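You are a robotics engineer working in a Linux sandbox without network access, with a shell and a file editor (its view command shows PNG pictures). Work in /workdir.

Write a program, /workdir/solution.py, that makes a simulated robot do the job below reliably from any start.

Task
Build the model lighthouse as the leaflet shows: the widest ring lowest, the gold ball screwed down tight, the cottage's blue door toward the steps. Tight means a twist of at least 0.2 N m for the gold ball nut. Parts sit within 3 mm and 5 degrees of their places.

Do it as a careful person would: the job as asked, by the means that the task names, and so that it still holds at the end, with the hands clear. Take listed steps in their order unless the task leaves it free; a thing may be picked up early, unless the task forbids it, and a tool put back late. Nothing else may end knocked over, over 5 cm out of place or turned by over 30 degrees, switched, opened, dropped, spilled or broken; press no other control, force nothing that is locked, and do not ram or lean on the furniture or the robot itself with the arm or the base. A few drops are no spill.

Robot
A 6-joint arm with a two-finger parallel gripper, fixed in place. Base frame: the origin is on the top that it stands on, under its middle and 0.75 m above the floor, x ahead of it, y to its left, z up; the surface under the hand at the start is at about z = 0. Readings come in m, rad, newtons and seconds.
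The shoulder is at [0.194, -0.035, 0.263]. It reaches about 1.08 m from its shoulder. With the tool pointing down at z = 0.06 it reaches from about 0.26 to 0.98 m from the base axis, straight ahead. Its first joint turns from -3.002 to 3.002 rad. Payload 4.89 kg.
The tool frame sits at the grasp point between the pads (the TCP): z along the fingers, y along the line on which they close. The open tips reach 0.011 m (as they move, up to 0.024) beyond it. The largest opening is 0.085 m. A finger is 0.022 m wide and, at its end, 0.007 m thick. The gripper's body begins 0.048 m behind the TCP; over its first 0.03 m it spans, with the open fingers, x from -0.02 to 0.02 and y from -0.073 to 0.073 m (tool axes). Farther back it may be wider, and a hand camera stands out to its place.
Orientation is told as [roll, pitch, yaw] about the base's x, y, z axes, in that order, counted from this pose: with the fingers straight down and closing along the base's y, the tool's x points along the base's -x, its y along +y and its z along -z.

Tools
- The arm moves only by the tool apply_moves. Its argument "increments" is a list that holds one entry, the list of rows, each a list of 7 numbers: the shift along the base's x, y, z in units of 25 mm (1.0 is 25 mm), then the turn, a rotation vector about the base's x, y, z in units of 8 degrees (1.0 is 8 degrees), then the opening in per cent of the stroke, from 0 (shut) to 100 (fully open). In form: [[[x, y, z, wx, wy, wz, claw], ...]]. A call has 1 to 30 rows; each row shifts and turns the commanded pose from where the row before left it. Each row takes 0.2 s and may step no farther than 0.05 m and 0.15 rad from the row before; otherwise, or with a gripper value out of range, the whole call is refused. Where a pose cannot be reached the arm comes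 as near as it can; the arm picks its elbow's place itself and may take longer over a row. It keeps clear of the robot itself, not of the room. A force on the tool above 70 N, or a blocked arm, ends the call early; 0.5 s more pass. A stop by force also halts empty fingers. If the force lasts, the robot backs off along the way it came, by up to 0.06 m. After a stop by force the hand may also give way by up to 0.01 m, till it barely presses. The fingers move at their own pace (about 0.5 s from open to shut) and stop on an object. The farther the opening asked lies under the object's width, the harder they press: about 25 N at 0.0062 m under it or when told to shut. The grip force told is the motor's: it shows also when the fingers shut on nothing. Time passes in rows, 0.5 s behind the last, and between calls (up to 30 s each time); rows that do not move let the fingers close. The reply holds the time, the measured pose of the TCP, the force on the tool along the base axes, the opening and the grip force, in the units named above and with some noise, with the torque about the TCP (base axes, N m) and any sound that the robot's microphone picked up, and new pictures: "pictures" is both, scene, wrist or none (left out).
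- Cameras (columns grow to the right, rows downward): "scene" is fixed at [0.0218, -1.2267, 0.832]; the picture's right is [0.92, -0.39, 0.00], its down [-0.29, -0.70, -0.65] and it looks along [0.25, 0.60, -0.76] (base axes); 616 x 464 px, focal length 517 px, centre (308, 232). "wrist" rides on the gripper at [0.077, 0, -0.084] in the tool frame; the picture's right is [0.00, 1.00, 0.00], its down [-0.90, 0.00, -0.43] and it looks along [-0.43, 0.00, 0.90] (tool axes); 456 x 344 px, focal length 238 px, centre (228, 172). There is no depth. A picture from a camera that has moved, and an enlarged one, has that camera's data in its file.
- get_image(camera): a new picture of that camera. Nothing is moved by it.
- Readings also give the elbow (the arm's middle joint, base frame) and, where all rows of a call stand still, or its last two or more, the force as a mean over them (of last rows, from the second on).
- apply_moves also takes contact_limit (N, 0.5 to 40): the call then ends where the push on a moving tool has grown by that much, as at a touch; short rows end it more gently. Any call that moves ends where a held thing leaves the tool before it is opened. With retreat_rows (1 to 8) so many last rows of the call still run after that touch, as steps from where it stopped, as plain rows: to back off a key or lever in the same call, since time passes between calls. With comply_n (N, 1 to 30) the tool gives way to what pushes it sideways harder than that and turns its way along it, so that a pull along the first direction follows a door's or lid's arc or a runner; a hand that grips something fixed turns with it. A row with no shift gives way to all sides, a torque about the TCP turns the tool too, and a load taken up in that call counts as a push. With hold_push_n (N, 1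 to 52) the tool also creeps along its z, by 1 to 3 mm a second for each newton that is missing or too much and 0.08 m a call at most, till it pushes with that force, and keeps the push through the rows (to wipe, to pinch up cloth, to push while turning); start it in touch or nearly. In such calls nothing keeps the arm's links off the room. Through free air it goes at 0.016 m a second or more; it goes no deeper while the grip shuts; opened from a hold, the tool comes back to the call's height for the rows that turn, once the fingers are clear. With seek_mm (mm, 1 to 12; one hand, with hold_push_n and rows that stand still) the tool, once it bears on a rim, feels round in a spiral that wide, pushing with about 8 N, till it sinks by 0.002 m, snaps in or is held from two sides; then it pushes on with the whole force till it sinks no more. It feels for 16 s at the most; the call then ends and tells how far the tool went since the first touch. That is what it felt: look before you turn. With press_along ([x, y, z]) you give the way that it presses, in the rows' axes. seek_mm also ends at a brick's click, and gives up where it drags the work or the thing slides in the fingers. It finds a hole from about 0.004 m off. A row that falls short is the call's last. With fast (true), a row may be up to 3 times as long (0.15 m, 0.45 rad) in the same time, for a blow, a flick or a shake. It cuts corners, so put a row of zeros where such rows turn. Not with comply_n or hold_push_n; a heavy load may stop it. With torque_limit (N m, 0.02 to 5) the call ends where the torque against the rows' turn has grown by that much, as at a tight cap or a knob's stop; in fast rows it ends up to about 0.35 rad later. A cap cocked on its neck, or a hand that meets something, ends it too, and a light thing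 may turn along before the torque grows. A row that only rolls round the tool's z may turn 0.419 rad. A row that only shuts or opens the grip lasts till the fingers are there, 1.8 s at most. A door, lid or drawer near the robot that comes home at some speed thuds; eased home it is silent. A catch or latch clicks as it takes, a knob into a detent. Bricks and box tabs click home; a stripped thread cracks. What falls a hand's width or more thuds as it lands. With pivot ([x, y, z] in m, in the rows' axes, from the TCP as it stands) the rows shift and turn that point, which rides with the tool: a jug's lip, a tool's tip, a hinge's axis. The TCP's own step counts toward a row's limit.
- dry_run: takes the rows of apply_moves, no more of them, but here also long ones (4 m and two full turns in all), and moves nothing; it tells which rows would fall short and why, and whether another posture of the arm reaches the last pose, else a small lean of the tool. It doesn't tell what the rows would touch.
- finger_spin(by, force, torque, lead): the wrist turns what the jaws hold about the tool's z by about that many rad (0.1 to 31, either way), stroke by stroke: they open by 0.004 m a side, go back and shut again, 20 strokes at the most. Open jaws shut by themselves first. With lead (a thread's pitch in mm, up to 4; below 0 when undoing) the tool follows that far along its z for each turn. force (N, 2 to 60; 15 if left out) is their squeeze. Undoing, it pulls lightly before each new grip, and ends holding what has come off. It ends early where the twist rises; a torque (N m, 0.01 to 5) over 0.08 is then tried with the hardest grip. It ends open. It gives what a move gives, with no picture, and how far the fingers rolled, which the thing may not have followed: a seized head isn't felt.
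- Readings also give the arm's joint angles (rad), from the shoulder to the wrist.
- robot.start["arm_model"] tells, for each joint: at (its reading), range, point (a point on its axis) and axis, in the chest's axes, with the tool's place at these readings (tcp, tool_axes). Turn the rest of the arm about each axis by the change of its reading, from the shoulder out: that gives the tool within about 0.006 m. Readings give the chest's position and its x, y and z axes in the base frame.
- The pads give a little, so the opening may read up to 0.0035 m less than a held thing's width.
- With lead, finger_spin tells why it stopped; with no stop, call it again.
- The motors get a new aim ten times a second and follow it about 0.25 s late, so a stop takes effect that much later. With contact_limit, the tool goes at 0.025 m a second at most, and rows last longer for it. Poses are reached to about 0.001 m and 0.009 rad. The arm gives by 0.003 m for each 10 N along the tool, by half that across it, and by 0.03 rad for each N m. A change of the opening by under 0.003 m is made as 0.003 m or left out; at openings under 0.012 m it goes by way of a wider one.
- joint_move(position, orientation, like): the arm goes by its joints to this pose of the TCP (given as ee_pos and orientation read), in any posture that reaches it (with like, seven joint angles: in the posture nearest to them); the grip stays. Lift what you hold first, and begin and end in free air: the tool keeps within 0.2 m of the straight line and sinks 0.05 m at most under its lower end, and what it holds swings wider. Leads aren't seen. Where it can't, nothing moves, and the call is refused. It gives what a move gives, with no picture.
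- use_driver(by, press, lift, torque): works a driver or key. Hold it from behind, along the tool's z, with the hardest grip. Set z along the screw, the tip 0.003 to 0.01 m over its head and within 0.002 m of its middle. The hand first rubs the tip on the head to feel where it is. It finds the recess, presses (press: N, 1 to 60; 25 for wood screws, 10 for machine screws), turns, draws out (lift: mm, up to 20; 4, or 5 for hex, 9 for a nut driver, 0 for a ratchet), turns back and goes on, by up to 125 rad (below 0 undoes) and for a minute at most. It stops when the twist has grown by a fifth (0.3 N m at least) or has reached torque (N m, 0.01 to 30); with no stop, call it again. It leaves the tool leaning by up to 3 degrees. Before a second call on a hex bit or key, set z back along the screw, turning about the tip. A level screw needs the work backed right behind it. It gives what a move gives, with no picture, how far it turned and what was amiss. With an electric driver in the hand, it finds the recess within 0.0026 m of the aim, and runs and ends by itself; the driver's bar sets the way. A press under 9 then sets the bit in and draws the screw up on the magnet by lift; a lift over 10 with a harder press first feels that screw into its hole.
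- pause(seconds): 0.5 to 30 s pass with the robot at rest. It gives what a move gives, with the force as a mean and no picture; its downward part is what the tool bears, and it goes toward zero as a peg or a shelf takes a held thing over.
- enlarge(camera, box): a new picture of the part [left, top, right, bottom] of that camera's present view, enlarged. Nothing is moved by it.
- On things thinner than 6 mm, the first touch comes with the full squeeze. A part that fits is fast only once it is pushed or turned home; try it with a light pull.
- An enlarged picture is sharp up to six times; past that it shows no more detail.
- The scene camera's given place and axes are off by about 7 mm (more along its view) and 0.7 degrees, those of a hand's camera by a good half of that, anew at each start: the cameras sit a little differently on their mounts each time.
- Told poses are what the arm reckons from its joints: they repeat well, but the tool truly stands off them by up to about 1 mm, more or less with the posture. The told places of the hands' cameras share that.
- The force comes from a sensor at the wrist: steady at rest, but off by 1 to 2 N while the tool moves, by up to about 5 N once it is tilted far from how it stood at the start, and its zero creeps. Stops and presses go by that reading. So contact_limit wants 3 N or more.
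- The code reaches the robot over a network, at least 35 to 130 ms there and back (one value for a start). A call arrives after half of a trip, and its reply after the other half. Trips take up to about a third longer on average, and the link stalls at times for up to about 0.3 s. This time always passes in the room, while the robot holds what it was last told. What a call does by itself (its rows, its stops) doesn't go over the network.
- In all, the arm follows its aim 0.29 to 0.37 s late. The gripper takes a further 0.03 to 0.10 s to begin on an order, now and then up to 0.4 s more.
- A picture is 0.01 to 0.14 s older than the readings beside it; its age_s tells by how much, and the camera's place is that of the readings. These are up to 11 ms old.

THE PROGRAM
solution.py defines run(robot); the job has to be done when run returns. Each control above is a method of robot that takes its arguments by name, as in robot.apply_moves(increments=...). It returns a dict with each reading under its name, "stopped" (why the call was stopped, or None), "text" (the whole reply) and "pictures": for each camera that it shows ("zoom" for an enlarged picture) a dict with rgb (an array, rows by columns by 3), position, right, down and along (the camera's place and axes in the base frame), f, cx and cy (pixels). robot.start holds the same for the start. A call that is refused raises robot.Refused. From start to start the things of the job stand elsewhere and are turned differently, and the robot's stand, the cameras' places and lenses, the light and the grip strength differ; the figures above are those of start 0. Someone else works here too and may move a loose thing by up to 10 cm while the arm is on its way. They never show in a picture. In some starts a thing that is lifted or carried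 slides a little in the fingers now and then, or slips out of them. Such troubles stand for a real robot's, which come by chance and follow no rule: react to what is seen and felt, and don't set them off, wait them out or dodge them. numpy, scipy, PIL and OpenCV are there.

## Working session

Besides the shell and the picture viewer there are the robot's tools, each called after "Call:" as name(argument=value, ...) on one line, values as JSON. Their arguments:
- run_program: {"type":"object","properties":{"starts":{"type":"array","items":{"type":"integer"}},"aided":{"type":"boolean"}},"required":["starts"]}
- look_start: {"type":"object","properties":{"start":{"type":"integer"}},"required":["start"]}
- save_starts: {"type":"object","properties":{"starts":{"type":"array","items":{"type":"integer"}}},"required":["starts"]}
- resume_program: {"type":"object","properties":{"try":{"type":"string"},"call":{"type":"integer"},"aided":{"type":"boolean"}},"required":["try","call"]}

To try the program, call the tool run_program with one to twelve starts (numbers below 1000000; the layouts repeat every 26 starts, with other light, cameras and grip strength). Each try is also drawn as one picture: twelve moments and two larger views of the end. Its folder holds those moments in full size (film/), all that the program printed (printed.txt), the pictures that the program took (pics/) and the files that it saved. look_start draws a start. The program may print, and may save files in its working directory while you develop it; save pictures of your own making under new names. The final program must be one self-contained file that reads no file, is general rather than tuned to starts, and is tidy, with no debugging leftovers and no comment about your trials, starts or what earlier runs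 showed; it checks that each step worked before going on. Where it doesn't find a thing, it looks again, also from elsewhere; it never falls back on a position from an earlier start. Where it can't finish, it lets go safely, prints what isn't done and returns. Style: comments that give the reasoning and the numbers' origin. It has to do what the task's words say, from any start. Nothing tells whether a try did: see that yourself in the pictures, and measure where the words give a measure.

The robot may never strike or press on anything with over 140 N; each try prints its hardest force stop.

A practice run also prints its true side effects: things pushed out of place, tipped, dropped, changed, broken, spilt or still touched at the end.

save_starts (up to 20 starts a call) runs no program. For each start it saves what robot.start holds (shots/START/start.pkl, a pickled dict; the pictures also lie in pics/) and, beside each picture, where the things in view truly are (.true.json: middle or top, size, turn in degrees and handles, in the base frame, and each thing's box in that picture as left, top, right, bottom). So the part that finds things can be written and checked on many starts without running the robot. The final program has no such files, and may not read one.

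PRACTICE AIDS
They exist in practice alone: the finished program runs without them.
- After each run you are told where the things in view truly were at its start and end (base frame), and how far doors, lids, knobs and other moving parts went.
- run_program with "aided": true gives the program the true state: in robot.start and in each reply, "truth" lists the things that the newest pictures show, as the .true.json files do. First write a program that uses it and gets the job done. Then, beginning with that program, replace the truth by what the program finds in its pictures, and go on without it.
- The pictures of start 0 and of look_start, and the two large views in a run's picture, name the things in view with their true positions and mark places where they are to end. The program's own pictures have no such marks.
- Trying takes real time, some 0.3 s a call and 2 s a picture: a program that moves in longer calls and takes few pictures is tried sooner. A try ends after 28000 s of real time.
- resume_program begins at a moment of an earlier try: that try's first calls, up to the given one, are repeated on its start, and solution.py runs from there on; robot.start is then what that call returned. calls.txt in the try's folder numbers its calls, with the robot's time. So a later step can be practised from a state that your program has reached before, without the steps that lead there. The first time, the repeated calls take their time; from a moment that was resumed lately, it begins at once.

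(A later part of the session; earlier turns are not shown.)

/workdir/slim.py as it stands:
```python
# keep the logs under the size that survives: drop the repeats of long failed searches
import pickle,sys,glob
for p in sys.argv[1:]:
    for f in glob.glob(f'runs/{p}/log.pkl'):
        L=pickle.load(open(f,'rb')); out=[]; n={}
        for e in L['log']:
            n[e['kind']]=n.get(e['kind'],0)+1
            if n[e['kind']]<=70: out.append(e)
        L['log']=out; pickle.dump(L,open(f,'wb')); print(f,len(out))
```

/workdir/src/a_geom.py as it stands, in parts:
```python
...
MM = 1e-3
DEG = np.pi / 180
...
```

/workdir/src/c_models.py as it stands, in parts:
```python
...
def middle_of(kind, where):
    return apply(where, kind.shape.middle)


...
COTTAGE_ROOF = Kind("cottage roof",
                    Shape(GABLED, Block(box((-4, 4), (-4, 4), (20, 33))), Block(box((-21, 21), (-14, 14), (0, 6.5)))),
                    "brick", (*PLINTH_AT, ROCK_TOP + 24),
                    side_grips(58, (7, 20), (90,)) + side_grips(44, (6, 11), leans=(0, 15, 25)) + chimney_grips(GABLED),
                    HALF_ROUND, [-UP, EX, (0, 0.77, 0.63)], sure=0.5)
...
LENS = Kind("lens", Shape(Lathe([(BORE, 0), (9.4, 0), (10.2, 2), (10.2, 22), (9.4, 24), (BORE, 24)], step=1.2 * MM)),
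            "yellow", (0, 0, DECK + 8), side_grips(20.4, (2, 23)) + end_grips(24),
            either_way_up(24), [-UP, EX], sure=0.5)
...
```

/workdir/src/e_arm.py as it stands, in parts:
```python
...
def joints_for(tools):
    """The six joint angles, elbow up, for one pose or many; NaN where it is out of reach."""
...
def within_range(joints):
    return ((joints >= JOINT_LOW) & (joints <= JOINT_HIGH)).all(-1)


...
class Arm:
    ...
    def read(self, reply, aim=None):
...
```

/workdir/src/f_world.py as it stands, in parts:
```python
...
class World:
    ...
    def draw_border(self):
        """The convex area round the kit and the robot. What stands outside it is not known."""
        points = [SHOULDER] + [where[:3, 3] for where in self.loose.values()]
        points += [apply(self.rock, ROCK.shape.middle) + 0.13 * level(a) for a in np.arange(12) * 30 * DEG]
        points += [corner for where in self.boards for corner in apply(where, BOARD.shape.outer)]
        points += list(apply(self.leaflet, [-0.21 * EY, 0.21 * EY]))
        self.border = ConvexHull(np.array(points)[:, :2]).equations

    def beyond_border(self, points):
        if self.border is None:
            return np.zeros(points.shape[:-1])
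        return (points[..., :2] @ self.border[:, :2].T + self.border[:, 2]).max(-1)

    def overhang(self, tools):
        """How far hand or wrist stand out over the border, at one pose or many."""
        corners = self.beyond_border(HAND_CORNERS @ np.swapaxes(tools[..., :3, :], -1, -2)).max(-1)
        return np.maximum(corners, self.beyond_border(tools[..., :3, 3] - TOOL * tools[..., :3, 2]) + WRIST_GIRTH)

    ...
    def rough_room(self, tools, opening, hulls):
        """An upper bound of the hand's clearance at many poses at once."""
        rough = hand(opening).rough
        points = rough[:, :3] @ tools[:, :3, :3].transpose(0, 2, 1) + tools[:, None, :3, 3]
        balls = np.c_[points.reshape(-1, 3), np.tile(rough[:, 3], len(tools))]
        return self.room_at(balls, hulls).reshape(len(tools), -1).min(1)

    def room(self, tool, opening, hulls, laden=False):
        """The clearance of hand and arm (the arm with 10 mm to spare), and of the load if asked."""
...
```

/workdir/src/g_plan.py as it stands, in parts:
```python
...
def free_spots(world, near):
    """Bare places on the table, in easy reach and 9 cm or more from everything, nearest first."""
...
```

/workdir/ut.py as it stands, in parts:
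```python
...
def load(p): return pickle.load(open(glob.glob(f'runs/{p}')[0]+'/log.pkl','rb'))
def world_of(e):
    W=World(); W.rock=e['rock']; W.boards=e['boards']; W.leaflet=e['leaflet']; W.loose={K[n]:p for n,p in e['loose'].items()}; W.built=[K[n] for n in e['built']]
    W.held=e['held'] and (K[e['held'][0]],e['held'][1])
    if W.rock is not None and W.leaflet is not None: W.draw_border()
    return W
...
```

Call:
run_program(starts=[104,107,124,125,53,65], aided=true)

```text
start 104: the program ran to its end; ended at 1103 s after 529 calls; force stops 0; side effects: none; picture: runs/019_start104/film.png
truly, at the start (base frame, m): grey model rock middle [0.221, -0.579, 0.112], turned -135.0 degrees; widest white tower ring middle [0.381, -0.253, 0.019], turned 5.0 degrees; wide red tower ring middle [0.129, -0.361, 0.021], turned 100.0 degrees; middle white tower ring middle [0.389, -0.364, 0.019], turned 175.0 degrees; narrow red tower ring middle [0.241, -0.274, 0.021], turned -83.0 degrees; narrowest white tower ring middle [0.156, -0.283, 0.021], turned -83.0 degrees; gallery middle [0.251, -0.361, 0.016], turned -83.0 degrees; yellow lens middle [0.156, -0.891, 0.02], turned 176.0 degrees; lantern glass middle [0.169, -0.934, 0.024], turned -83.0 degrees; round red roof middle [0.21, -0.845, 0.019], turned -136.0 degrees; white cottage middle [0.332, -0.826, 0.023], turned 7.0 degrees; cottage roof middle [0.336, -0.893, 0.025], turned 130.0 degrees; gold ball nut middle [0.127, -0.811, 0.02], turned -145.0 degrees
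truly, at the end (base frame, m): grey model rock middle [0.224, -0.578, 0.112], turned -134.0 degrees; widest white tower ring middle [0.267, -0.558, 0.037], turned -32.0 degrees; wide red tower ring middle [0.267, -0.558, 0.063], turned 149.0 degrees; middle white tower ring middle [0.267, -0.558, 0.089], turned 152.0 degrees; narrow red tower ring middle [0.267, -0.558, 0.115], turned -72.0 degrees; narrowest white tower ring middle [0.267, -0.557, 0.141], turned -55.0 degrees; gallery middle [0.267, -0.557, 0.162], turned -105.0 degrees; yellow lens middle [0.267, -0.557, 0.175], turned -156.0 degrees; lantern glass middle [0.267, -0.557, 0.175], turned -62.0 degrees; round red roof middle [0.267, -0.557, 0.201], turned -136.0 degrees; white cottage middle [0.202, -0.625, 0.039], turned -134.0 degrees; cottage roof middle [0.203, -0.625, 0.065], turned -135.0 degrees; gold ball nut middle [0.267, -0.558, 0.223], turned -132.0 degrees; mosquito heater switch middle [0.46, -0.56, 0.025], turned to -7.0 degrees (shut -7.0, open 7.0); mosquito mat heater middle [0.508, -0.57, 0.028], turned -90.0 degrees; lighthouse ring board middle [0.246, -0.318, 0.004], turned -83.0 degrees
truly, parts that move: mosquito heater switch turns from -7 (shut) to 7 (open) degrees: -7 at the start, -7 to -7 on the way, -7 at the end; desk fan speed dial turns from 0 (shut) to 120 (open) degrees: 0 at the start, 0 to 0 on the way, 0 at the end
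The lighthouse is built.
END call 529 t 1103.4

start 107: the program ran to its end; ended at 794 s after 406 calls; force stops 0; side effects: none; picture: runs/019_start107/film.png
truly, at the start (base frame, m): grey model rock middle [0.185, -0.619, 0.112], turned -98.0 degrees; widest white tower ring middle [0.391, -0.222, 0.019], turned 72.0 degrees; wide red tower ring middle [0.173, -0.325, 0.021], turned 94.0 degrees; middle white tower ring middle [0.343, -0.351, 0.021], turned -97.0 degrees; narrow red tower ring middle [0.241, -0.235, 0.021], turned 113.0 degrees; narrowest white tower ring middle [0.146, -0.232, 0.021], turned 69.0 degrees; gallery middle [0.248, -0.311, 0.016], turned -93.0 degrees; yellow lens middle [0.15, -0.75, 0.009], turned 180.0 degrees; lantern glass middle [0.144, -0.825, 0.024], turned 159.0 degrees; round red roof middle [0.221, -0.835, 0.019], turned 165.0 degrees; white cottage middle [0.35, -0.787, 0.023], turned -138.0 degrees; cottage roof middle [0.335, -0.902, 0.025], turned 0.0 degrees; gold ball nut middle [0.269, -0.909, 0.02], turned -143.0 degrees; mosquito heater switch middle [0.46, -0.51, 0.025], turned to -7.0 degrees (shut -7.0, open 7.0); mosquito mat heater middle [0.508, -0.52, 0.028], turned -90.0 degrees; mosquito mat heater plug middle [0.638, -0.35, 0.15], turned -90.0 degrees
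truly, at the end (base frame, m): grey model rock middle [0.185, -0.619, 0.112], turned -98.0 degrees; widest white tower ring middle [0.208, -0.577, 0.037], turned 20.0 degrees; wide red tower ring middle [0.208, -0.577, 0.063], turned 112.0 degrees; middle white tower ring middle [0.208, -0.578, 0.089], turned -114.0 degrees; narrow red tower ring middle [0.209, -0.577, 0.115], turned 112.0 degrees; gallery middle [0.208, -0.577, 0.162], turned -100.0 degrees; yellow lens middle [0.334, -0.467, 0.009], turned -150.0 degrees; lantern glass middle [0.144, -0.825, 0.024], turned 159.0 degrees; round red roof middle [0.221, -0.835, 0.019], turned 165.0 degrees; white cottage middle [0.195, -0.671, 0.039], turned -98.0 degrees; cottage roof middle [0.196, -0.67, 0.065], turned 82.0 degrees; gold ball nut middle [0.269, -0.909, 0.02], turned -143.0 degrees; mosquito heater switch middle [0.46, -0.51, 0.025], turned to -7.0 degrees (shut -7.0, open 7.0); mosquito mat heater middle [0.508, -0.52, 0.028], turned -90.0 degrees; lighthouse ring board middle [0.25, -0.267, 0.004], turned -93.0 degrees; mosquito mat heater cord middle [0.596, -0.4, 0.027]
truly, parts that move: mosquito heater switch turns from -7 (shut) to 7 (open) degrees: -7 at the start, -7 to -7 on the way, -7 at the end
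Trouble with the narrowest white ring: the arm did not arrive (the pose is out of reach).
Trouble with the lens: no grip can reach it.
Trouble with the lens: no grip can reach it.
Trouble with the lens: no grip can reach it.
Trouble with the lens: no grip can reach it.
Trouble with the lens: no grip can reach it.
Trouble with the lens: no grip can reach it.
Trouble with the lens: no grip can reach it.
Trouble with the lens: no grip can reach it.
Trouble with the lens: no grip can reach it.
Stopped: the lens could not be fitted. Not fitted: lens, lantern glass, round roof, gold ball nut
END call 406 t 794.1

start 124: the program ran to its end; ended at 996 s after 471 calls; force stops 0; side effects: none; picture: runs/019_start124/film.png
truly, at the start (base frame, m): grey model rock middle [0.576, -0.282, 0.112], turned 1.0 degrees; widest white tower ring middle [0.493, 0.11, 0.021], turned 20.0 degrees; wide red tower ring middle [0.396, -0.145, 0.021], turned 13.0 degrees; middle white tower ring middle [0.591, 0.016, 0.021], turned -135.0 degrees; narrow red tower ring middle [0.426, -0.001, 0.021], turned -45.0 degrees; narrowest white tower ring middle [0.365, -0.061, 0.021], turned -45.0 degrees; gallery middle [0.486, -0.106, 0.016], turned 165.0 degrees; yellow lens middle [0.967, -0.326, 0.009], turned -35.0 degrees; lantern glass middle [0.785, -0.559, 0.021], turned -50.0 degrees; round red roof middle [0.733, -0.455, 0.019], turned 152.0 degrees; white cottage middle [0.895, -0.304, 0.023], turned -13.0 degrees; cottage roof middle [0.94, -0.395, 0.025], turned 46.0 degrees; gold ball nut middle [0.836, -0.339, 0.02], turned -22.0 degrees; lighthouse ring board middle [0.457, -0.032, 0.004], turned -45.0 degrees
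truly, at the end (base frame, m): grey model rock middle [0.567, -0.275, 0.112], turned 6.0 degrees; widest white tower ring middle [0.522, -0.262, 0.037], turned -34.0 degrees; wide red tower ring middle [0.521, -0.262, 0.063], turned 56.0 degrees; middle white tower ring middle [0.522, -0.262, 0.089], turned -166.0 degrees; narrow red tower ring middle [0.521, -0.262, 0.115], turned -70.0 degrees; gallery middle [0.522, -0.263, 0.162], turned 154.0 degrees; yellow lens middle [0.522, -0.262, 0.175], turned -35.0 degrees; lantern glass middle [0.522, -0.263, 0.175], turned -1.0 degrees; round red roof middle [0.521, -0.262, 0.201], turned 161.0 degrees; white cottage middle [0.615, -0.253, 0.039], turned 5.0 degrees; cottage roof middle [0.614, -0.253, 0.065], turned 5.0 degrees; gold ball nut middle [0.521, -0.262, 0.223], turned -37.0 degrees; lighthouse ring board middle [0.457, -0.032, 0.004], turned -45.0 degrees; mosquito heater switch middle [0.757, -0.035, 0.025], turned to -7.0 degrees (shut -7.0, open 7.0); mosquito mat heater middle [0.797, -0.009, 0.028], turned -45.0 degrees
truly, parts that move: mosquito heater switch turns from -7 (shut) to 7 (open) degrees: -7 at the start, -7 to -7 on the way, -7 at the end; desk fan speed dial turns from 0 (shut) to 120 (open) degrees: 0 at the start, 0 to 0 on the way, 0 at the end
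The lighthouse is built.
END call 471 t 995.7

start 125: the program ran to its end; ended at 1081 s after 431 calls; force stops 0; side effects: none; picture: runs/019_start125/film.png
truly, at the start (base frame, m): grey model rock middle [0.258, -0.607, 0.112], turned 177.0 degrees; widest white tower ring middle [0.385, -0.276, 0.021], turned -90.0 degrees; wide red tower ring middle [0.192, -0.361, 0.021], turned -144.0 degrees; middle white tower ring middle [0.404, -0.353, 0.021], turned 179.0 degrees; narrow red tower ring middle [0.3, -0.276, 0.021], turned -90.0 degrees; narrowest white tower ring middle [0.215, -0.276, 0.021], turned -90.0 degrees; gallery middle [0.3, -0.364, 0.016], turned -90.0 degrees; yellow lens middle [0.363, -0.886, 0.02], turned 106.0 degrees; lantern glass middle [0.256, -0.951, 0.024], turned 22.0 degrees; round red roof middle [0.273, -0.865, 0.019], turned 106.0 degrees; white cottage middle [0.392, -0.813, 0.022], turned -157.0 degrees; cottage roof middle [0.443, -0.92, 0.021], turned 85.0 degrees; gold ball nut middle [0.174, -0.883, 0.02], turned 128.0 degrees; desk fan vanes middle [0.445, 0.01, 0.265], turned to 0.0 degrees (shut 0.0, open 180.0); lighthouse ring board middle [0.3, -0.32, 0.004], turned -90.0 degrees; desk fan middle [0.485, 0.021, 0.2], turned -75.0 degrees
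truly, at the end (base frame, m): grey model rock middle [0.258, -0.607, 0.112], turned 177.0 degrees; wide red tower ring middle [0.192, -0.361, 0.021], turned -144.0 degrees; middle white tower ring middle [0.404, -0.353, 0.021], turned 179.0 degrees; narrowest white tower ring middle [0.215, -0.276, 0.021], turned -90.0 degrees; yellow lens middle [0.363, -0.886, 0.02], turned 106.0 degrees; lantern glass middle [0.256, -0.951, 0.024], turned 22.0 degrees; round red roof middle [0.273, -0.865, 0.019], turned 107.0 degrees; white cottage middle [0.208, -0.622, 0.039], turned 177.0 degrees; cottage roof middle [0.443, -0.92, 0.021], turned 85.0 degrees; gold ball nut middle [0.174, -0.883, 0.02], turned 128.0 degrees; lighthouse parts board middle [0.3, -0.91, 0.004], turned -90.0 degrees; lighthouse leaflet middle [0.57, -0.835, 0.133], turned -90.0 degrees; mosquito heater switch middle [0.51, -0.56, 0.025], turned to -7.0 degrees (shut -7.0, open 7.0); mosquito mat heater middle [0.558, -0.57, 0.028], turned -90.0 degrees
truly, parts that move: desk fan vanes turns from 0 (shut) to 180 (open) degrees: 0 at the start, 0 to 0 on the way, 0 at the end; mosquito heater switch turns from -7 (shut) to 7 (open) degrees: -7 at the start, -7 to -7 on the way, -7 at the end; desk fan speed dial turns from 0 (shut) to 120 (open) degrees: 0 at the start, 0 to 0 on the way, 0 at the end
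Trouble with the cottage roof: no grip can reach it.
Trouble with the cottage roof: no grip can reach it.
Trouble with the cottage roof: no grip can reach it.
Trouble with the cottage roof: no grip can reach it.
Trouble with the cottage roof: no grip can reach it.
Trouble with the cottage roof: no grip can reach it.
Trouble with the cottage roof: no grip can reach it.
Trouble with the cottage roof: no grip can reach it.
Trouble with the cottage roof: no grip can reach it.
Stopped: the cottage roof could not be fitted. Not fitted: cottage roof, widest white ring, wide red ring, middle white ring, narrow red ring, narrowest white ring, gallery, lens, lantern glass, round roof, gold ball nut
END call 431 t 1080.8

start 53: the program ran to its end; ended at 1148 s after 507 calls; force stops 0; side effects: none; picture: runs/019_start53/film.png
truly, at the start (base frame, m): grey model rock middle [0.099, -0.668, 0.112], turned -136.0 degrees; widest white tower ring middle [0.31, -0.246, 0.021], turned 117.0 degrees; wide red tower ring middle [0.072, -0.379, 0.021], turned -101.0 degrees; middle white tower ring middle [0.335, -0.351, 0.019], turned 86.0 degrees; narrow red tower ring middle [0.196, -0.282, 0.021], turned -89.0 degrees; narrowest white tower ring middle [0.081, -0.298, 0.021], turned -32.0 degrees; gallery middle [0.197, -0.37, 0.016], turned -89.0 degrees; yellow lens middle [0.221, -0.947, 0.02], turned 178.0 degrees; lantern glass middle [0.11, -0.95, 0.024], turned -90.0 degrees; round red roof middle [0.178, -0.858, 0.019], turned -180.0 degrees; white cottage middle [0.29, -0.834, 0.023], turned -160.0 degrees; cottage roof middle [0.298, -0.937, 0.025], turned -86.0 degrees; gold ball nut middle [0.003, -0.896, 0.013], turned -100.0 degrees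; lighthouse ring board middle [0.196, -0.326, 0.004], turned -89.0 degrees; mosquito heater switch middle [0.41, -0.56, 0.025], turned to -7.0 degrees (shut -7.0, open 7.0); mosquito mat heater middle [0.458, -0.57, 0.028], turned -90.0 degrees
truly, at the end (base frame, m): grey model rock middle [0.101, -0.668, 0.112], turned -136.0 degrees; widest white tower ring middle [0.144, -0.649, 0.037], turned 145.0 degrees; wide red tower ring middle [0.144, -0.65, 0.063], turned -58.0 degrees; middle white tower ring middle [0.144, -0.649, 0.089], turned 50.0 degrees; narrow red tower ring middle [0.145, -0.649, 0.115], turned -85.0 degrees; gallery middle [0.144, -0.65, 0.162], turned -127.0 degrees; yellow lens middle [0.144, -0.649, 0.175], turned 167.0 degrees; lantern glass middle [0.144, -0.65, 0.175], turned -78.0 degrees; round red roof middle [0.144, -0.649, 0.201], turned -173.0 degrees; cottage roof middle [0.077, -0.714, 0.065], turned 44.0 degrees; gold ball nut middle [0.145, -0.649, 0.223], turned 89.0 degrees; lighthouse leaflet middle [0.47, -0.835, 0.133], turned -90.0 degrees; lighthouse parts board middle [0.2, -0.91, 0.004], turned -90.0 degrees; mosquito mat heater middle [0.458, -0.57, 0.028], turned -90.0 degrees
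truly, parts that move: mosquito heater switch turns from -7 (shut) to 7 (open) degrees: -7 at the start, -7 to -7 on the way, -7 at the end; desk fan speed dial turns from 0 (shut) to 120 (open) degrees: 0 at the start, 0 to 0 on the way, 0 at the end
The lighthouse is built.
END call 507 t 1147.5

start 65: the program ran to its end; ended at 979 s after 458 calls; force stops 0; side effects: none; picture: runs/019_start65/film.png
truly, at the start (base frame, m): grey model rock middle [0.583, -0.28, 0.112], turned -147.0 degrees; widest white tower ring middle [0.507, 0.103, 0.021], turned -69.0 degrees; wide red tower ring middle [0.413, -0.122, 0.021], turned -56.0 degrees; middle white tower ring middle [0.557, 0.022, 0.021], turned 163.0 degrees; narrow red tower ring middle [0.452, -0.005, 0.021], turned -65.0 degrees; narrowest white tower ring middle [0.363, -0.049, 0.021], turned -56.0 degrees; gallery middle [0.483, -0.074, 0.016], turned -56.0 degrees; yellow lens middle [0.712, -0.462, 0.02], turned -31.0 degrees; lantern glass middle [0.754, -0.503, 0.024], turned -51.0 degrees; round red roof middle [0.82, -0.403, 0.019], turned -45.0 degrees; white cottage middle [0.877, -0.296, 0.023], turned -167.0 degrees; cottage roof middle [0.945, -0.401, 0.025], turned 45.0 degrees; gold ball nut middle [0.779, -0.556, 0.012], turned 67.0 degrees; lighthouse ring board middle [0.458, -0.038, 0.004], turned -56.0 degrees; mosquito heater switch middle [0.757, -0.035, 0.025], turned to -7.0 degrees (shut -7.0, open 7.0); mosquito mat heater plug middle [0.769, 0.204, 0.15], turned -45.0 degrees
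truly, at the end (base frame, m): grey model rock middle [0.595, -0.282, 0.112], turned -147.0 degrees; widest white tower ring middle [0.641, -0.272, 0.037], turned -136.0 degrees; wide red tower ring middle [0.642, -0.272, 0.063], turned -34.0 degrees; middle white tower ring middle [0.642, -0.272, 0.089], turned 128.0 degrees; narrow red tower ring middle [0.641, -0.272, 0.115], turned -92.0 degrees; gallery middle [0.641, -0.273, 0.162], turned -74.0 degrees; yellow lens middle [0.642, -0.272, 0.175], turned -22.0 degrees; lantern glass middle [0.642, -0.273, 0.175], turned -49.0 degrees; round red roof middle [0.641, -0.273, 0.201], turned -48.0 degrees; cottage roof middle [0.562, -0.323, 0.065], turned 32.0 degrees; gold ball nut middle [0.641, -0.272, 0.223], turned 150.0 degrees; lighthouse ring board middle [0.458, -0.038, 0.004], turned -56.0 degrees; mosquito heater switch middle [0.757, -0.035, 0.025], turned to -7.0 degrees (shut -7.0, open 7.0); lighthouse parts board middle [0.856, -0.431, 0.004], turned -45.0 degrees
truly, parts that move: mosquito heater switch turns from -7 (shut) to 7 (open) degrees: -7 at the start, -7 to -7 on the way, -7 at the end; desk fan vanes turns from 0 (shut) to 180 (open) degrees: 0 at the start, 0 to 0 on the way, 0 at the end; desk fan speed dial turns from 0 (shut) to 120 (open) degrees: 0 at the start, 0 to 0 on the way, 0 at the end
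The lighthouse is built.
END call 458 t 978.9
```

```bash
cd /workdir; python3 slim.py '019_*' >/dev/null 2>&1; for s in 104 107 124 125 53 65; do echo "#### $s"; grep -e calibrated -e MISHAP -e TRUTH -e restage -e 'rock again' -e '#[0-9]' runs/019_start$s/notes.txt | cut -c1-190 | head -14; done; echo; awk '/^== lens/{p=1} p' runs/019_start107/notes.txt | cut -c1-150 | head -24;  awk '/^== cottage roof/{p=1} p' runs/019_start125/notes.txt | cut -c1-150 | head -10
```

```text
#### 104
calibrated 0.71 [1.1, -0.3, -11.3, 0.3, -3.8, 1.2] [266.1, -559.7, -0.0] -135.59
#### 107
calibrated 0.71 [0.5, 1.4, -2.5, 0.1, -0.4, -1.8] [208.7, -576.0, -0.0] -98.16
MISHAP call 266 the arm did not arrive (the pose is out of reach)
restage lens 0.9 [320.6, -466.1, 10.2] lean 65 tip [4.6, 0.0, 14.3] flaw 0.87 cost 0.25 open 12
MISHAP call 362 no grip can reach it
MISHAP call 369 no grip can reach it
MISHAP call 376 no grip can reach it
MISHAP call 381 no grip can reach it
MISHAP call 386 no grip can reach it
MISHAP call 391 no grip can reach it
MISHAP call 396 no grip can reach it
MISHAP call 401 no grip can reach it
MISHAP call 406 no grip can reach it
#### 124
calibrated 0.74 [-4.2, -1.0, 4.4, 0.2, 4.7, 1.9] [530.8, -265.3, 0.0] 1.52
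restage lens -1.0 [667.4, -124.1, 0.0] lean 42 tip [-1.0, 0.0, 9.7] flaw 1.19 cost 2.10 open 12
   #458 TRUTH moved grey model rock [0.575, -0.282, 0.112] -> [0.568, -0.275, 0.112] yaw 1.0 6.0 tilt 0
#### 125
calibrated 0.7 [4.4, 1.0, 4.2, -0.9, -8.1, 4.6] [302.1, -626.4, 0.0] 177.31
MISHAP call 90 no grip can reach it
MISHAP call 396 no grip can reach it
MISHAP call 401 no grip can reach it
MISHAP call 406 no grip can reach it
MISHAP call 411 no grip can reach it
MISHAP call 416 no grip can reach it
MISHAP call 421 no grip can reach it
MISHAP call 426 no grip can reach it
MISHAP call 431 no grip can reach it
#### 53
calibrated 0.71 [3.1, 3.0, -5.6, -1.4, -0.6, 6.7] [144.1, -650.1, -0.0] -136.03
restage gold ball nut 0.9 [24.6, -498.7, 0.0] lean -65 tip [-6.7, 0.0, 13.9] flaw 0.57 cost 0.95 open 12
restage gold ball nut 0.9 [244.7, -507.4, 0.0] lean 15 tip [0.2, 0.0, 6.4] flaw 0.13 cost 0.13 open 12
#### 65
calibrated 0.74 [0.1, -4.2, -10.3, 4.4, -5.3, 6.2] [629.9, -271.8, -0.0] -147.32
   #438 TRUTH moved grey model rock [0.584, -0.28, 0.112] -> [0.593, -0.283, 0.112] yaw -148.0 -148.0 tilt 1
   #440 TRUTH moved grey model rock [0.593, -0.283, 0.113] -> [0.59, -0.282, 0.115] yaw -148.0 -147.0 tilt 2
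   #445 TRUTH moved grey model rock [0.591, -0.282, 0.114] -> [0.594, -0.282, 0.112] yaw -147.0 -147.0 tilt 0

== lens call 334 t 658.0
inspect lens 0.75 [150.7, -749.1, 10.7] tilt 90.0 [-0.8, -0.0, 0.7]
   vs truth [0.7, 0.9, 1.7] tilt 90
restage lens 0.9 [320.6, -466.1, 10.2] lean 65 tip [4.6, 0.0, 14.3] flaw 0.87 cost 0.25 open 12
  before 0.71 0.92 [-0.6, -0.9, 0.7] 0.02
  shut 18.5 20.4 32.3 [0.3, 0.7, 0.1] [-0.5, 0.5, 0.1]
  first 0.74 [-2.0, -0.3, 4.8] depth 5.1 [-0.2 -3.5  0.4]
  hold 0.73 0.73 [-0.0, 0.0, -0.0] across 0.0 turned 0.0 opening 18.5
  hold 0.74 0.74 [0.0, 0.0, 0.0] across 0.0 turned 0.01 opening 18.5
  set down [0.3, -0.8, 2.1] [0.1, -0.3, 1.9]
  spot [350.9, -476.1] [('lens', 0.84)]
inspect lens 0.77 [333.9, -465.7, 10.7] tilt 90.0 [-0.1, -1.1, 0.7]
   vs truth [-0.1, 1.3, 1.7] tilt 90
MISHAP call 362 no grip can reach it
  spot [458.8, -490.4] []
  spot [464.4, -521.5] []
inspect lens 0.76 [333.0, -466.9, 11.0] tilt 90.0 [0.6, 0.8, 0.5]
   vs truth [-1.0, 0.1, 2.0] tilt 90
MISHAP call 369 no grip can reach it
  spot [452.8, -552.1] []
  spot [414.6, -570.5] []
inspect lens 0.82 [332.5, -466.1, 11.1] tilt 90.02 [0.7, -1.1, 0.5]
   vs truth [-1.5, 0.9, 2.1] tilt 90
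MISHAP call 376 no grip can reach it
== cottage roof call 85 t 175.2
inspect cottage roof 0.59 [443.1, -919.3, 22.5] tilt 29.73 [-0.5, -0.7, 0.9]
   vs truth [0.1, 0.7, 1.5] tilt 29
MISHAP call 90 no grip can reach it
inspect cottage roof 0.27 [447.6, -920.7, 24.7] tilt 0.0 [0.2, 0.2, 0.3]
  spot [452.3, -919.8] []
  spot [214.9, -1050.1] []
  spot [434.9, -950.2] [('cottage roof', 0.38)]
  spot [445.0, -888.0] []
  spot [385.7, -903.9] [('lens', 0.8)]
```

```bash
cd /workdir && cat > w7.py <<'E'
exec(open('bl.py').read())
def mm(v): return np.round(np.asarray(v)*1e3,1).tolist()
def lean(g): return round(np.arctan2(-g.tool[2, 0], -g.tool[2, 2]) / DEG)
import collections
for p,k,n in (('019_start107',LENS,(334,362)),('019_start125',COTTAGE_ROOF,(85,90))):
    L=load(p)
    es=[e for e in L['log'] if e['kind']==k.name]
    cases=[[e for e in es if e['stack'][1]=='take'][0]] if k is LENS else []
    cases+=[[e for e in es if e['n']>n[1]][0]]
    for e in cases:
        W=world_of(e); W.held=None; W.loose={a:b for a,b in W.loose.items()}; keep=W.loose; W.loose={}; W.draw_border(); W.loose=keep
        where=W.loose[k]; print(p,mm(middle_of(k,where)),np.round(where[:3,2],2),'beyond',mm(W.beyond_border(where[:3,3])),'spots',[mm(s[:2]) for s in free_spots(W,where[:3,3])[:40:13]],len(free_spots(W,where[:3,3])))
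        hulls=W.hulls(without=[k]); st=collections.defaultdict(list)
        for g in k.grips:
            t=where@k.alike@g.tool; t=t[(np.abs(t[:,2,1])<0.55)&(t[:,2,2]<0.1)]
            if not len(t): continue
            j=joints_for(t); ok=within_range(j); ov=W.overhang(t)
            rr=W.rough_room(t,g.width,hulls)
            good=ok&(ov<W.OVERHANG)
            fine=max([W.room(x,g.width+5*MM,hulls) for x in t[good&(rr>-2*MM)]],default=-1)
            st[lean(g),round(g.width*1e3)].append((len(t),ok.sum(),good.sum(),rr[ok].max() if ok.any() else -1,fine,ov[ok].min() if ok.any() else 1))
        for key in sorted(st): a=np.array(st[key]); print('  lean',key,'n',int(a[:,0].sum()),'reach',int(a[:,1].sum()),'allowed',int(a[:,2].sum()),'rough %.1f fine %.1f overhang %.0f'%(a[:,3].max()*1e3,a[:,4].max()*1e3,a[:,5].min()*1e3))
E
OMP_NUM_THREADS=1 timeout 550 python3 w7.py
```

```text
019_start107 [150.7, -749.1, 10.7] [-0. -1.  0.] beyond -72.0 spots [[332.6, -466.1]] 2
  lean (-180, 24) n 26 reach 14 allowed 12 rough 0.5 fine -2.0 overhang -56
  lean (-135, 20) n 340 reach 102 allowed 102 rough -2.4 fine -1000.0 overhang -31
  lean (-115, 20) n 400 reach 200 allowed 160 rough 2.6 fine 2.8 overhang -24
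  lean (-90, 20) n 370 reach 222 allowed 148 rough 1.8 fine 2.1 overhang -29
  lean (-65, 20) n 400 reach 320 allowed 263 rough 2.6 fine -1.8 overhang -32
  lean (-50, 20) n 380 reach 190 allowed 190 rough 0.4 fine -3.8 overhang -31
  lean (-42, 20) n 360 reach 180 allowed 180 rough -10.6 fine -1000.0 overhang -31
  lean (-35, 20) n 330 reach 165 allowed 165 rough -13.4 fine -1000.0 overhang -30
  lean (-25, 20) n 320 reach 160 allowed 160 rough -22.3 fine -1000.0 overhang -27
  lean (-15, 20) n 330 reach 165 allowed 165 rough -46.8 fine -1000.0 overhang -23
  lean (0, 20) n 600 reach 270 allowed 270 rough -43.1 fine -1000.0 overhang -15
  lean (15, 20) n 330 reach 132 allowed 132 rough -15.9 fine -1000.0 overhang -23
  lean (25, 20) n 320 reach 128 allowed 128 rough -14.6 fine -1000.0 overhang -27
  lean (35, 20) n 330 reach 99 allowed 99 rough -3.1 fine -1000.0 overhang -30
  lean (42, 20) n 360 reach 108 allowed 108 rough -2.2 fine -1000.0 overhang -31
  lean (50, 20) n 380 reach 38 allowed 38 rough -12.7 fine -1000.0 overhang -31
  lean (65, 20) n 400 reach 200 allowed 160 rough 2.6 fine 2.8 overhang -24
  lean (90, 20) n 370 reach 222 allowed 148 rough 1.8 fine 2.1 overhang -29
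  lean (115, 20) n 400 reach 320 allowed 264 rough 2.6 fine -1.8 overhang -32
  lean (135, 20) n 340 reach 170 allowed 170 rough -6.1 fine -1000.0 overhang -31
019_start107 [333.9, -465.7, 10.7] [-0.5   0.87 -0.  ] beyond -74.2 spots [] 0
  lean (-180, 24) n 26 reach 21 allowed 15 rough 4.8 fine 5.1 overhang -55
  lean (-135, 20) n 340 reach 319 allowed 251 rough 5.1 fine 5.3 overhang -40
  lean (-115, 20) n 400 reach 400 allowed 353 rough 2.6 fine 2.8 overhang -46
  lean (-90, 20) n 370 reach 296 allowed 259 rough 1.7 fine 2.0 overhang -42
  lean (-65, 20) n 400 reach 360 allowed 320 rough 2.6 fine 2.8 overhang -46
  lean (-50, 20) n 380 reach 304 allowed 266 rough 4.5 fine 4.7 overhang -41
  lean (-42, 20) n 360 reach 288 allowed 252 rough 5.3 fine 5.4 overhang -40
  lean (-35, 20) n 330 reach 264 allowed 231 rough -3.3 fine -1000.0 overhang -40
  lean (-25, 20) n 320 reach 192 allowed 128 rough -22.4 fine -1000.0 overhang -41
  lean (-15, 20) n 330 reach 132 allowed 64 rough -46.9 fine -1000.0 overhang 67
  lean (0, 20) n 600 reach 234 allowed 0 rough -41.2 fine -1000.0 overhang 103
  lean (15, 20) n 330 reach 165 allowed 64 rough -12.2 fine -1000.0 overhang 67
  lean (25, 20) n 320 reach 194 allowed 109 rough 5.7 fine 1.1 overhang -41
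  lean (35, 20) n 330 reach 264 allowed 198 rough 5.6 fine 5.7 overhang -31
  lean (42, 20) n 360 reach 321 allowed 249 rough 5.3 fine 5.4 overhang -40
  lean (50, 20) n 380 reach 380 allowed 304 rough 4.5 fine 4.7 overhang -41
  lean (65, 20) n 400 reach 400 allowed 354 rough 2.6 fine 2.8 overhang -46
  lean (90, 20) n 370 reach 296 allowed 259 rough 1.7 fine 2.0 overhang -42
  lean (115, 20) n 400 reach 360 allowed 320 rough 2.6 fine 2.8 overhang -46
  lean (135, 20) n 340 reach 272 allowed 238 rough 5.1 fine 5.3 overhang -40
019_start125 [443.1, -919.3, 22.5] [ 0.49 -0.05  0.87] beyond -36.5 spots [] 0
  lean (-115, 58) n 28 reach 0 allowed 0 rough -1000.0 fine -1000.0 overhang 1000
  lean (-90, 58) n 27 reach 0 allowed 0 rough -1000.0 fine -1000.0 overhang 1000
  lean (-65, 58) n 56 reach 0 allowed 0 rough -1000.0 fine -1000.0 overhang 1000
  lean (-50, 58) n 52 reach 0 allowed 0 rough -1000.0 fine -1000.0 overhang 1000
  lean (-42, 58) n 48 reach 0 allowed 0 rough -1000.0 fine -1000.0 overhang 1000
  lean (-35, 8) n 2 reach 0 allowed 0 rough -1000.0 fine -1000.0 overhang 1000
  lean (-35, 58) n 44 reach 0 allowed 0 rough -1000.0 fine -1000.0 overhang 1000
  lean (-25, 8) n 16 reach 0 allowed 0 rough -1000.0 fine -1000.0 overhang 1000
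  lean (-25, 44) n 30 reach 0 allowed 0 rough -1000.0 fine -1000.0 overhang 1000
  lean (-25, 58) n 40 reach 0 allowed 0 rough -1000.0 fine -1000.0 overhang 1000
  lean (-20, 8) n 8 reach 0 allowed 0 rough -1000.0 fine -1000.0 overhang 1000
  lean (-15, 8) n 10 reach 0 allowed 0 rough -1000.0 fine -1000.0 overhang 1000
  lean (-15, 44) n 30 reach 0 allowed 0 rough -1000.0 fine -1000.0 overhang 1000
  lean (-15, 58) n 42 reach 0 allowed 0 rough -1000.0 fine -1000.0 overhang 1000
  lean (0, 8) n 20 reach 0 allowed 0 rough -1000.0 fine -1000.0 overhang 1000
  lean (0, 44) n 24 reach 0 allowed 0 rough -1000.0 fine -1000.0 overhang 1000
  lean (0, 58) n 36 reach 0 allowed 0 rough -1000.0 fine -1000.0 overhang 1000
  lean (15, 8) n 10 reach 0 allowed 0 rough -1000.0 fine -1000.0 overhang 1000
  lean (15, 44) n 30 reach 0 allowed 0 rough -1000.0 fine -1000.0 overhang 1000
  lean (15, 58) n 42 reach 0 allowed 0 rough -1000.0 fine -1000.0 overhang 1000
  lean (20, 8) n 8 reach 0 allowed 0 rough -1000.0 fine -1000.0 overhang 1000
  lean (25, 8) n 16 reach 0 allowed 0 rough -1000.0 fine -1000.0 overhang 1000
  lean (25, 44) n 30 reach 0 allowed 0 rough -1000.0 fine -1000.0 overhang 1000
  lean (25, 58) n 40 reach 0 allowed 0 rough -1000.0 fine -1000.0 overhang 1000
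  lean (35, 8) n 2 reach 0 allowed 0 rough -1000.0 fine -1000.0 overhang 1000
  lean (35, 58) n 44 reach 0 allowed 0 rough -1000.0 fine -1000.0 overhang 1000
  lean (42, 58) n 48 reach 0 allowed 0 rough -1000.0 fine -1000.0 overhang 1000
  lean (50, 58) n 52 reach 0 allowed 0 rough -1000.0 fine -1000.0 overhang 1000
  lean (65, 58) n 56 reach 0 allowed 0 rough -1000.0 fine -1000.0 overhang 1000
  lean (90, 58) n 27 reach 0 allowed 0 rough -1000.0 fine -1000.0 overhang 1000
  lean (115, 58) n 28 reach 0 allowed 0 rough -1000.0 fine -1000.0 overhang 1000
```

```bash
cd /workdir && for s in 65 124 104 53; do echo "#### $s"; awk '/^== gold/{p=1} p' runs/019_start$s/notes.txt | grep -v -e spot -e scan | cut -c1-170 | tail -22 | grep -v -e 'vs truth' -e before; done; grep -B8 -A6 'MISHAP call 266' runs/019_start107/notes.txt | cut -c1-200;  sed -n '265,267p' runs/019_start107/calls.txt | cut -c1-300
```

```text
#### 65
plan gold ball nut 0.9 [631.1, -270.9, 211.0] lean 0 tip [5.0, 0.0, 7.0] flaw 0.52 cost 0.96 open 12
  shut 26.0 26.0 32.0 [0.1, 1.6, 0.0] [-0.1, -0.2, -0.1]
  first 0.75 [1.7, -0.4, -1.7] depth -2.3 [ 0.1 -0.3  0. ]
  hold 0.6 0.85 [-0.8, 0.3, 0.5] across 0.5 turned 1.29 opening 26.0
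  sight 0.86 0.74 [-1.4, -0.3, 1.0] 0.0 [0.4, -0.1, 0.9]
  hold 0.74 0.74 [-0.1, 0.1, -0.1] across 0.2 turned 0.0 opening 26.0
  hold 0.76 0.76 [0.0, 0.1, 0.0] across 0.1 turned 0.0 opening 26.0
  down True left 2.4 [0.0, 0.4] [-0.9, 1.1, 1.2] 26.0
  hold 0.76 0.76 [0.1, -0.0, 0.1] across 0.1 turned 0.0 opening 26.0
   #438 TRUTH moved grey model rock [0.584, -0.28, 0.112] -> [0.593, -0.283, 0.112] yaw -148.0 -148.0 tilt 1
  seek  left 3.8 [6.8, -2.8] [9.5, 3.0, 6.1] 25.6
   #440 TRUTH moved grey model rock [0.593, -0.283, 0.113] -> [0.59, -0.282, 0.115] yaw -148.0 -147.0 tilt 2
  down True left 5.6 [2.8, -1.3] [4.4, 0.2, -2.7] 25.6
  hold 0.64 0.64 [-0.2, -0.0, -0.2] across 0.3 turned 0.0 opening 25.6
   #445 TRUTH moved grey model rock [0.591, -0.282, 0.114] -> [0.594, -0.282, 0.112] yaw -147.0 -147.0 tilt 0
  seek it sank and bears again, or is held from two sides; the commanded pose i left 2.0 [9.1, -1.1] [0.3, 1.1, -0.3] 25.6
  down True left 1.9 [9.1, -1.1] [-0.5, 0.7, 0.3] 25.6
  spin [6.3, 1.5, 5.8] ['fingers rolled: 18.326', 'strokes: 7'] 875.7
  spin [6.9, 1.5, 3.5] ['fingers rolled: 15.708', 'strokes: 6'] 938.2
  spin [6.8, 1.5, 2.2] ['strokes: 4', 'stopped: the twist at the wrist rose to the torque asked for'] 971.0
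  seated 0.71 1.0 [2.0, 0.7, 1.2] 1.3 1.3
#### 124
== gold ball nut call 430 t 781.7
inspect gold ball nut 0.85 [836.4, -338.7, 18.9] tilt 0.0 [0.2, 0.3, -1.5]
plan gold ball nut 0.9 [531.4, -265.1, 211.0] lean 0 tip [0.0, 0.0, 5.0] flaw 0.00 cost 0.02 open 12
  shut 25.2 26.0 29.9 [-0.2, -0.5, 0.2] [-0.2, 0.2, -0.1]
  first 0.87 [1.3, 0.6, -1.4] depth -1.9 [ 0.4  2.  -0. ]
  hold 0.82 0.82 [-0.2, -0.0, -0.1] across 0.2 turned 0.0 opening 25.2
  sight 0.86 0.74 [-0.5, -0.6, 0.7] 0.0 [0.1, 0.1, 0.4]
  hold 0.74 0.74 [0.2, -0.0, 0.2] across 0.3 turned 0.0 opening 25.2
  hold 0.33 0.79 [0.6, -0.2, 0.3] across 0.7 turned 1.28 opening 25.2
  down True left 2.2 [0.1, 0.2] [-0.3, -1.3, 0.9] 25.2
  hold 0.75 0.75 [0.2, 0.0, 0.1] across 0.2 turned 0.0 opening 25.2
   #458 TRUTH moved grey model rock [0.575, -0.282, 0.112] -> [0.568, -0.275, 0.112] yaw 1.0 6.0 tilt 0
  seek  left 1.9 [-8.0, 3.1] [-4.5, 0.8, 5.7] 25.2
  down True left 1.9 [-8.1, 3.1] [-0.8, -1.2, 0.9] 25.2
  spin [-8.4, 3.4, 6.0] ['fingers rolled: 18.326', 'strokes: 7'] 895.0
  spin [-8.5, 3.8, 4.0] ['fingers rolled: 15.708', 'strokes: 6'] 955.8
  spin [-8.8, 4.1, 3.4] ['strokes: 4', 'stopped: the twist at the wrist rose to the torque asked for'] 988.4
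  seated 0.76 1.0 [-1.7, 2.4, 2.1] 1.77 1.78
#### 104
== gold ball nut call 495 t 898.9
inspect gold ball nut 0.76 [127.0, -810.1, 18.7] tilt 0.0 [0.1, -1.2, -1.7]
plan gold ball nut 0.9 [267.5, -559.1, 211.0] lean 0 tip [0.0, 0.0, 5.0] flaw 0.00 cost 0.01 open 12
  shut 25.9 26.0 28.3 [-0.7, -1.0, 2.9] [-0.0, -0.4, 0.8]
  first 0.88 [0.1, 0.4, -1.1] depth -0.9 [ 0.5  1.6 -0. ]
  hold 0.72 0.81 [0.6, 0.3, -0.7] across 0.3 turned 1.83 opening 25.9
  sight 0.85 0.74 [-1.2, 1.0, 1.0] 0.0 [0.1, -0.3, 0.9]
  hold 0.7 0.85 [0.9, 0.1, -1.8] across 0.4 turned 1.38 opening 25.9
  hold 0.63 0.77 [1.5, 0.1, -2.2] across 0.2 turned 1.03 opening 25.9
  down True left 0.4 [0.4, -0.4] [-0.4, -1.0, 2.9] 25.9
  spin [0.6, -1.0, 4.1] ['fingers rolled: 18.5', 'strokes: 7'] 1000.4
  spin [1.0, -0.3, 0.4] ['fingers rolled: 15.708', 'strokes: 6'] 1060.5
  spin [1.1, 0.0, -0.2] ['strokes: 4', 'stopped: the twist at the wrist rose to the torque asked for'] 1094.9
  seated 0.68 1.0 [0.5, 1.4, 0.8] 3.68 3.68
#### 53
restage gold ball nut 0.9 [244.7, -507.4, 0.0] lean 15 tip [0.2, 0.0, 6.4] flaw 0.13 cost 0.13 open 12
  shut 25.2 26.0 21.5 [0.4, -0.2, 0.4] [-0.2, 0.0, -0.1]
  first 0.78 [1.0, 0.4, -1.8] depth -2.0 [ 0.4 -3.  -0.1]
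  hold 0.8 0.8 [-0.1, 0.0, -0.0] across 0.1 turned 0.0 opening 25.2
  hold 0.71 0.71 [-0.2, -0.1, -0.1] across 0.3 turned 0.0 opening 25.2
  set down [0.3, -0.1, 1.2] [0.9, -0.3, 1.4]
inspect gold ball nut 0.77 [245.1, -508.6, 11.9] tilt 0.0 [-0.4, -0.1, -0.6]
plan gold ball nut 0.9 [144.1, -649.6, 211.0] lean 0 tip [0.0, 0.0, 5.0] flaw 0.00 cost 0.00 open 12
  shut 25.5 26.0 21.9 [0.8, -0.3, 1.2] [-0.2, 0.5, -0.0]
  first 0.86 [1.4, 0.2, -1.8] depth -2.3 [0.7 2.9 0. ]
  hold 0.81 0.81 [-0.0, 0.1, 0.0] across 0.1 turned 0.0 opening 25.5
  sight 0.83 0.74 [-0.5, -0.5, 0.4] 0.0 [0.5, 0.2, 0.7]
  hold 0.79 0.79 [0.1, 0.1, 0.1] across 0.1 turned 0.0 opening 25.5
  hold 0.79 0.79 [-0.0, -0.0, -0.0] across 0.1 turned 0.0 opening 25.5
  down True left 1.2 [0.5, 0.0] [1.5, -0.3, 0.6] 25.5
  spin [1.0, -0.3, 4.5] ['fingers rolled: 18.326', 'strokes: 7'] 1041.5
  spin [0.7, 0.2, 1.8] ['fingers rolled: 15.708', 'strokes: 6'] 1103.7
  spin [1.3, 0.4, 0.3] ['strokes: 4', 'stopped: the twist at the wrist rose to the torque asked for'] 1139.1
  seated 0.72 1.0 [1.5, 1.8, 1.7] 1.93 1.93
  hold 0.67 0.67 [0.1, 0.0, 0.0] across 0.1 turned 0.01 opening 42.8
  seek  left 31.5 [0.2, -0.6] [-0.1, -0.6, -0.1] 42.8
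  down True left 0.1 [0.5, -0.8] [0.1, -0.2, 1.8] 42.8
  seated 0.76 0.95 [-0.0, 1.2, -0.0] 0.65 0.64
== narrowest white ring call 259 t 517.2
inspect narrowest white ring 0.82 [146.2, -230.8, 22.0] tilt 0.0 [-0.4, -0.5, 0.4]
   vs truth [0.2, 1.1, 1.0] tilt 0
plan narrowest white ring 0.9 [209.1, -576.0, 128.0] lean -25 tip [-0.7, 0.0, 8.5] flaw 0.22 cost 0.01 open 12
MISHAP call 266 the arm did not arrive (the pose is out of reach)
  spot [139.7, -191.5] []
inspect narrowest white ring 0.83 [146.3, -231.0, 22.0] tilt 0.0 [-0.4, -0.5, 0.5]
   vs truth [0.3, 1.0, 1.0] tilt 0
plan narrowest white ring 0.9 [209.1, -576.0, 128.0] lean -25 tip [-0.7, 0.0, 8.5] flaw 0.22 cost 0.10 open 12
  before 0.59 0.82 [-0.4, -0.5, 1.5] 0.22
  shut 38.5 40.7 28.3 [0.3, -0.6, 1.4] [-0.0, 0.1, 0.7]
265 527.3 s apply_moves
266 531.0 s apply_moves
267 533.2 s apply_moves
```

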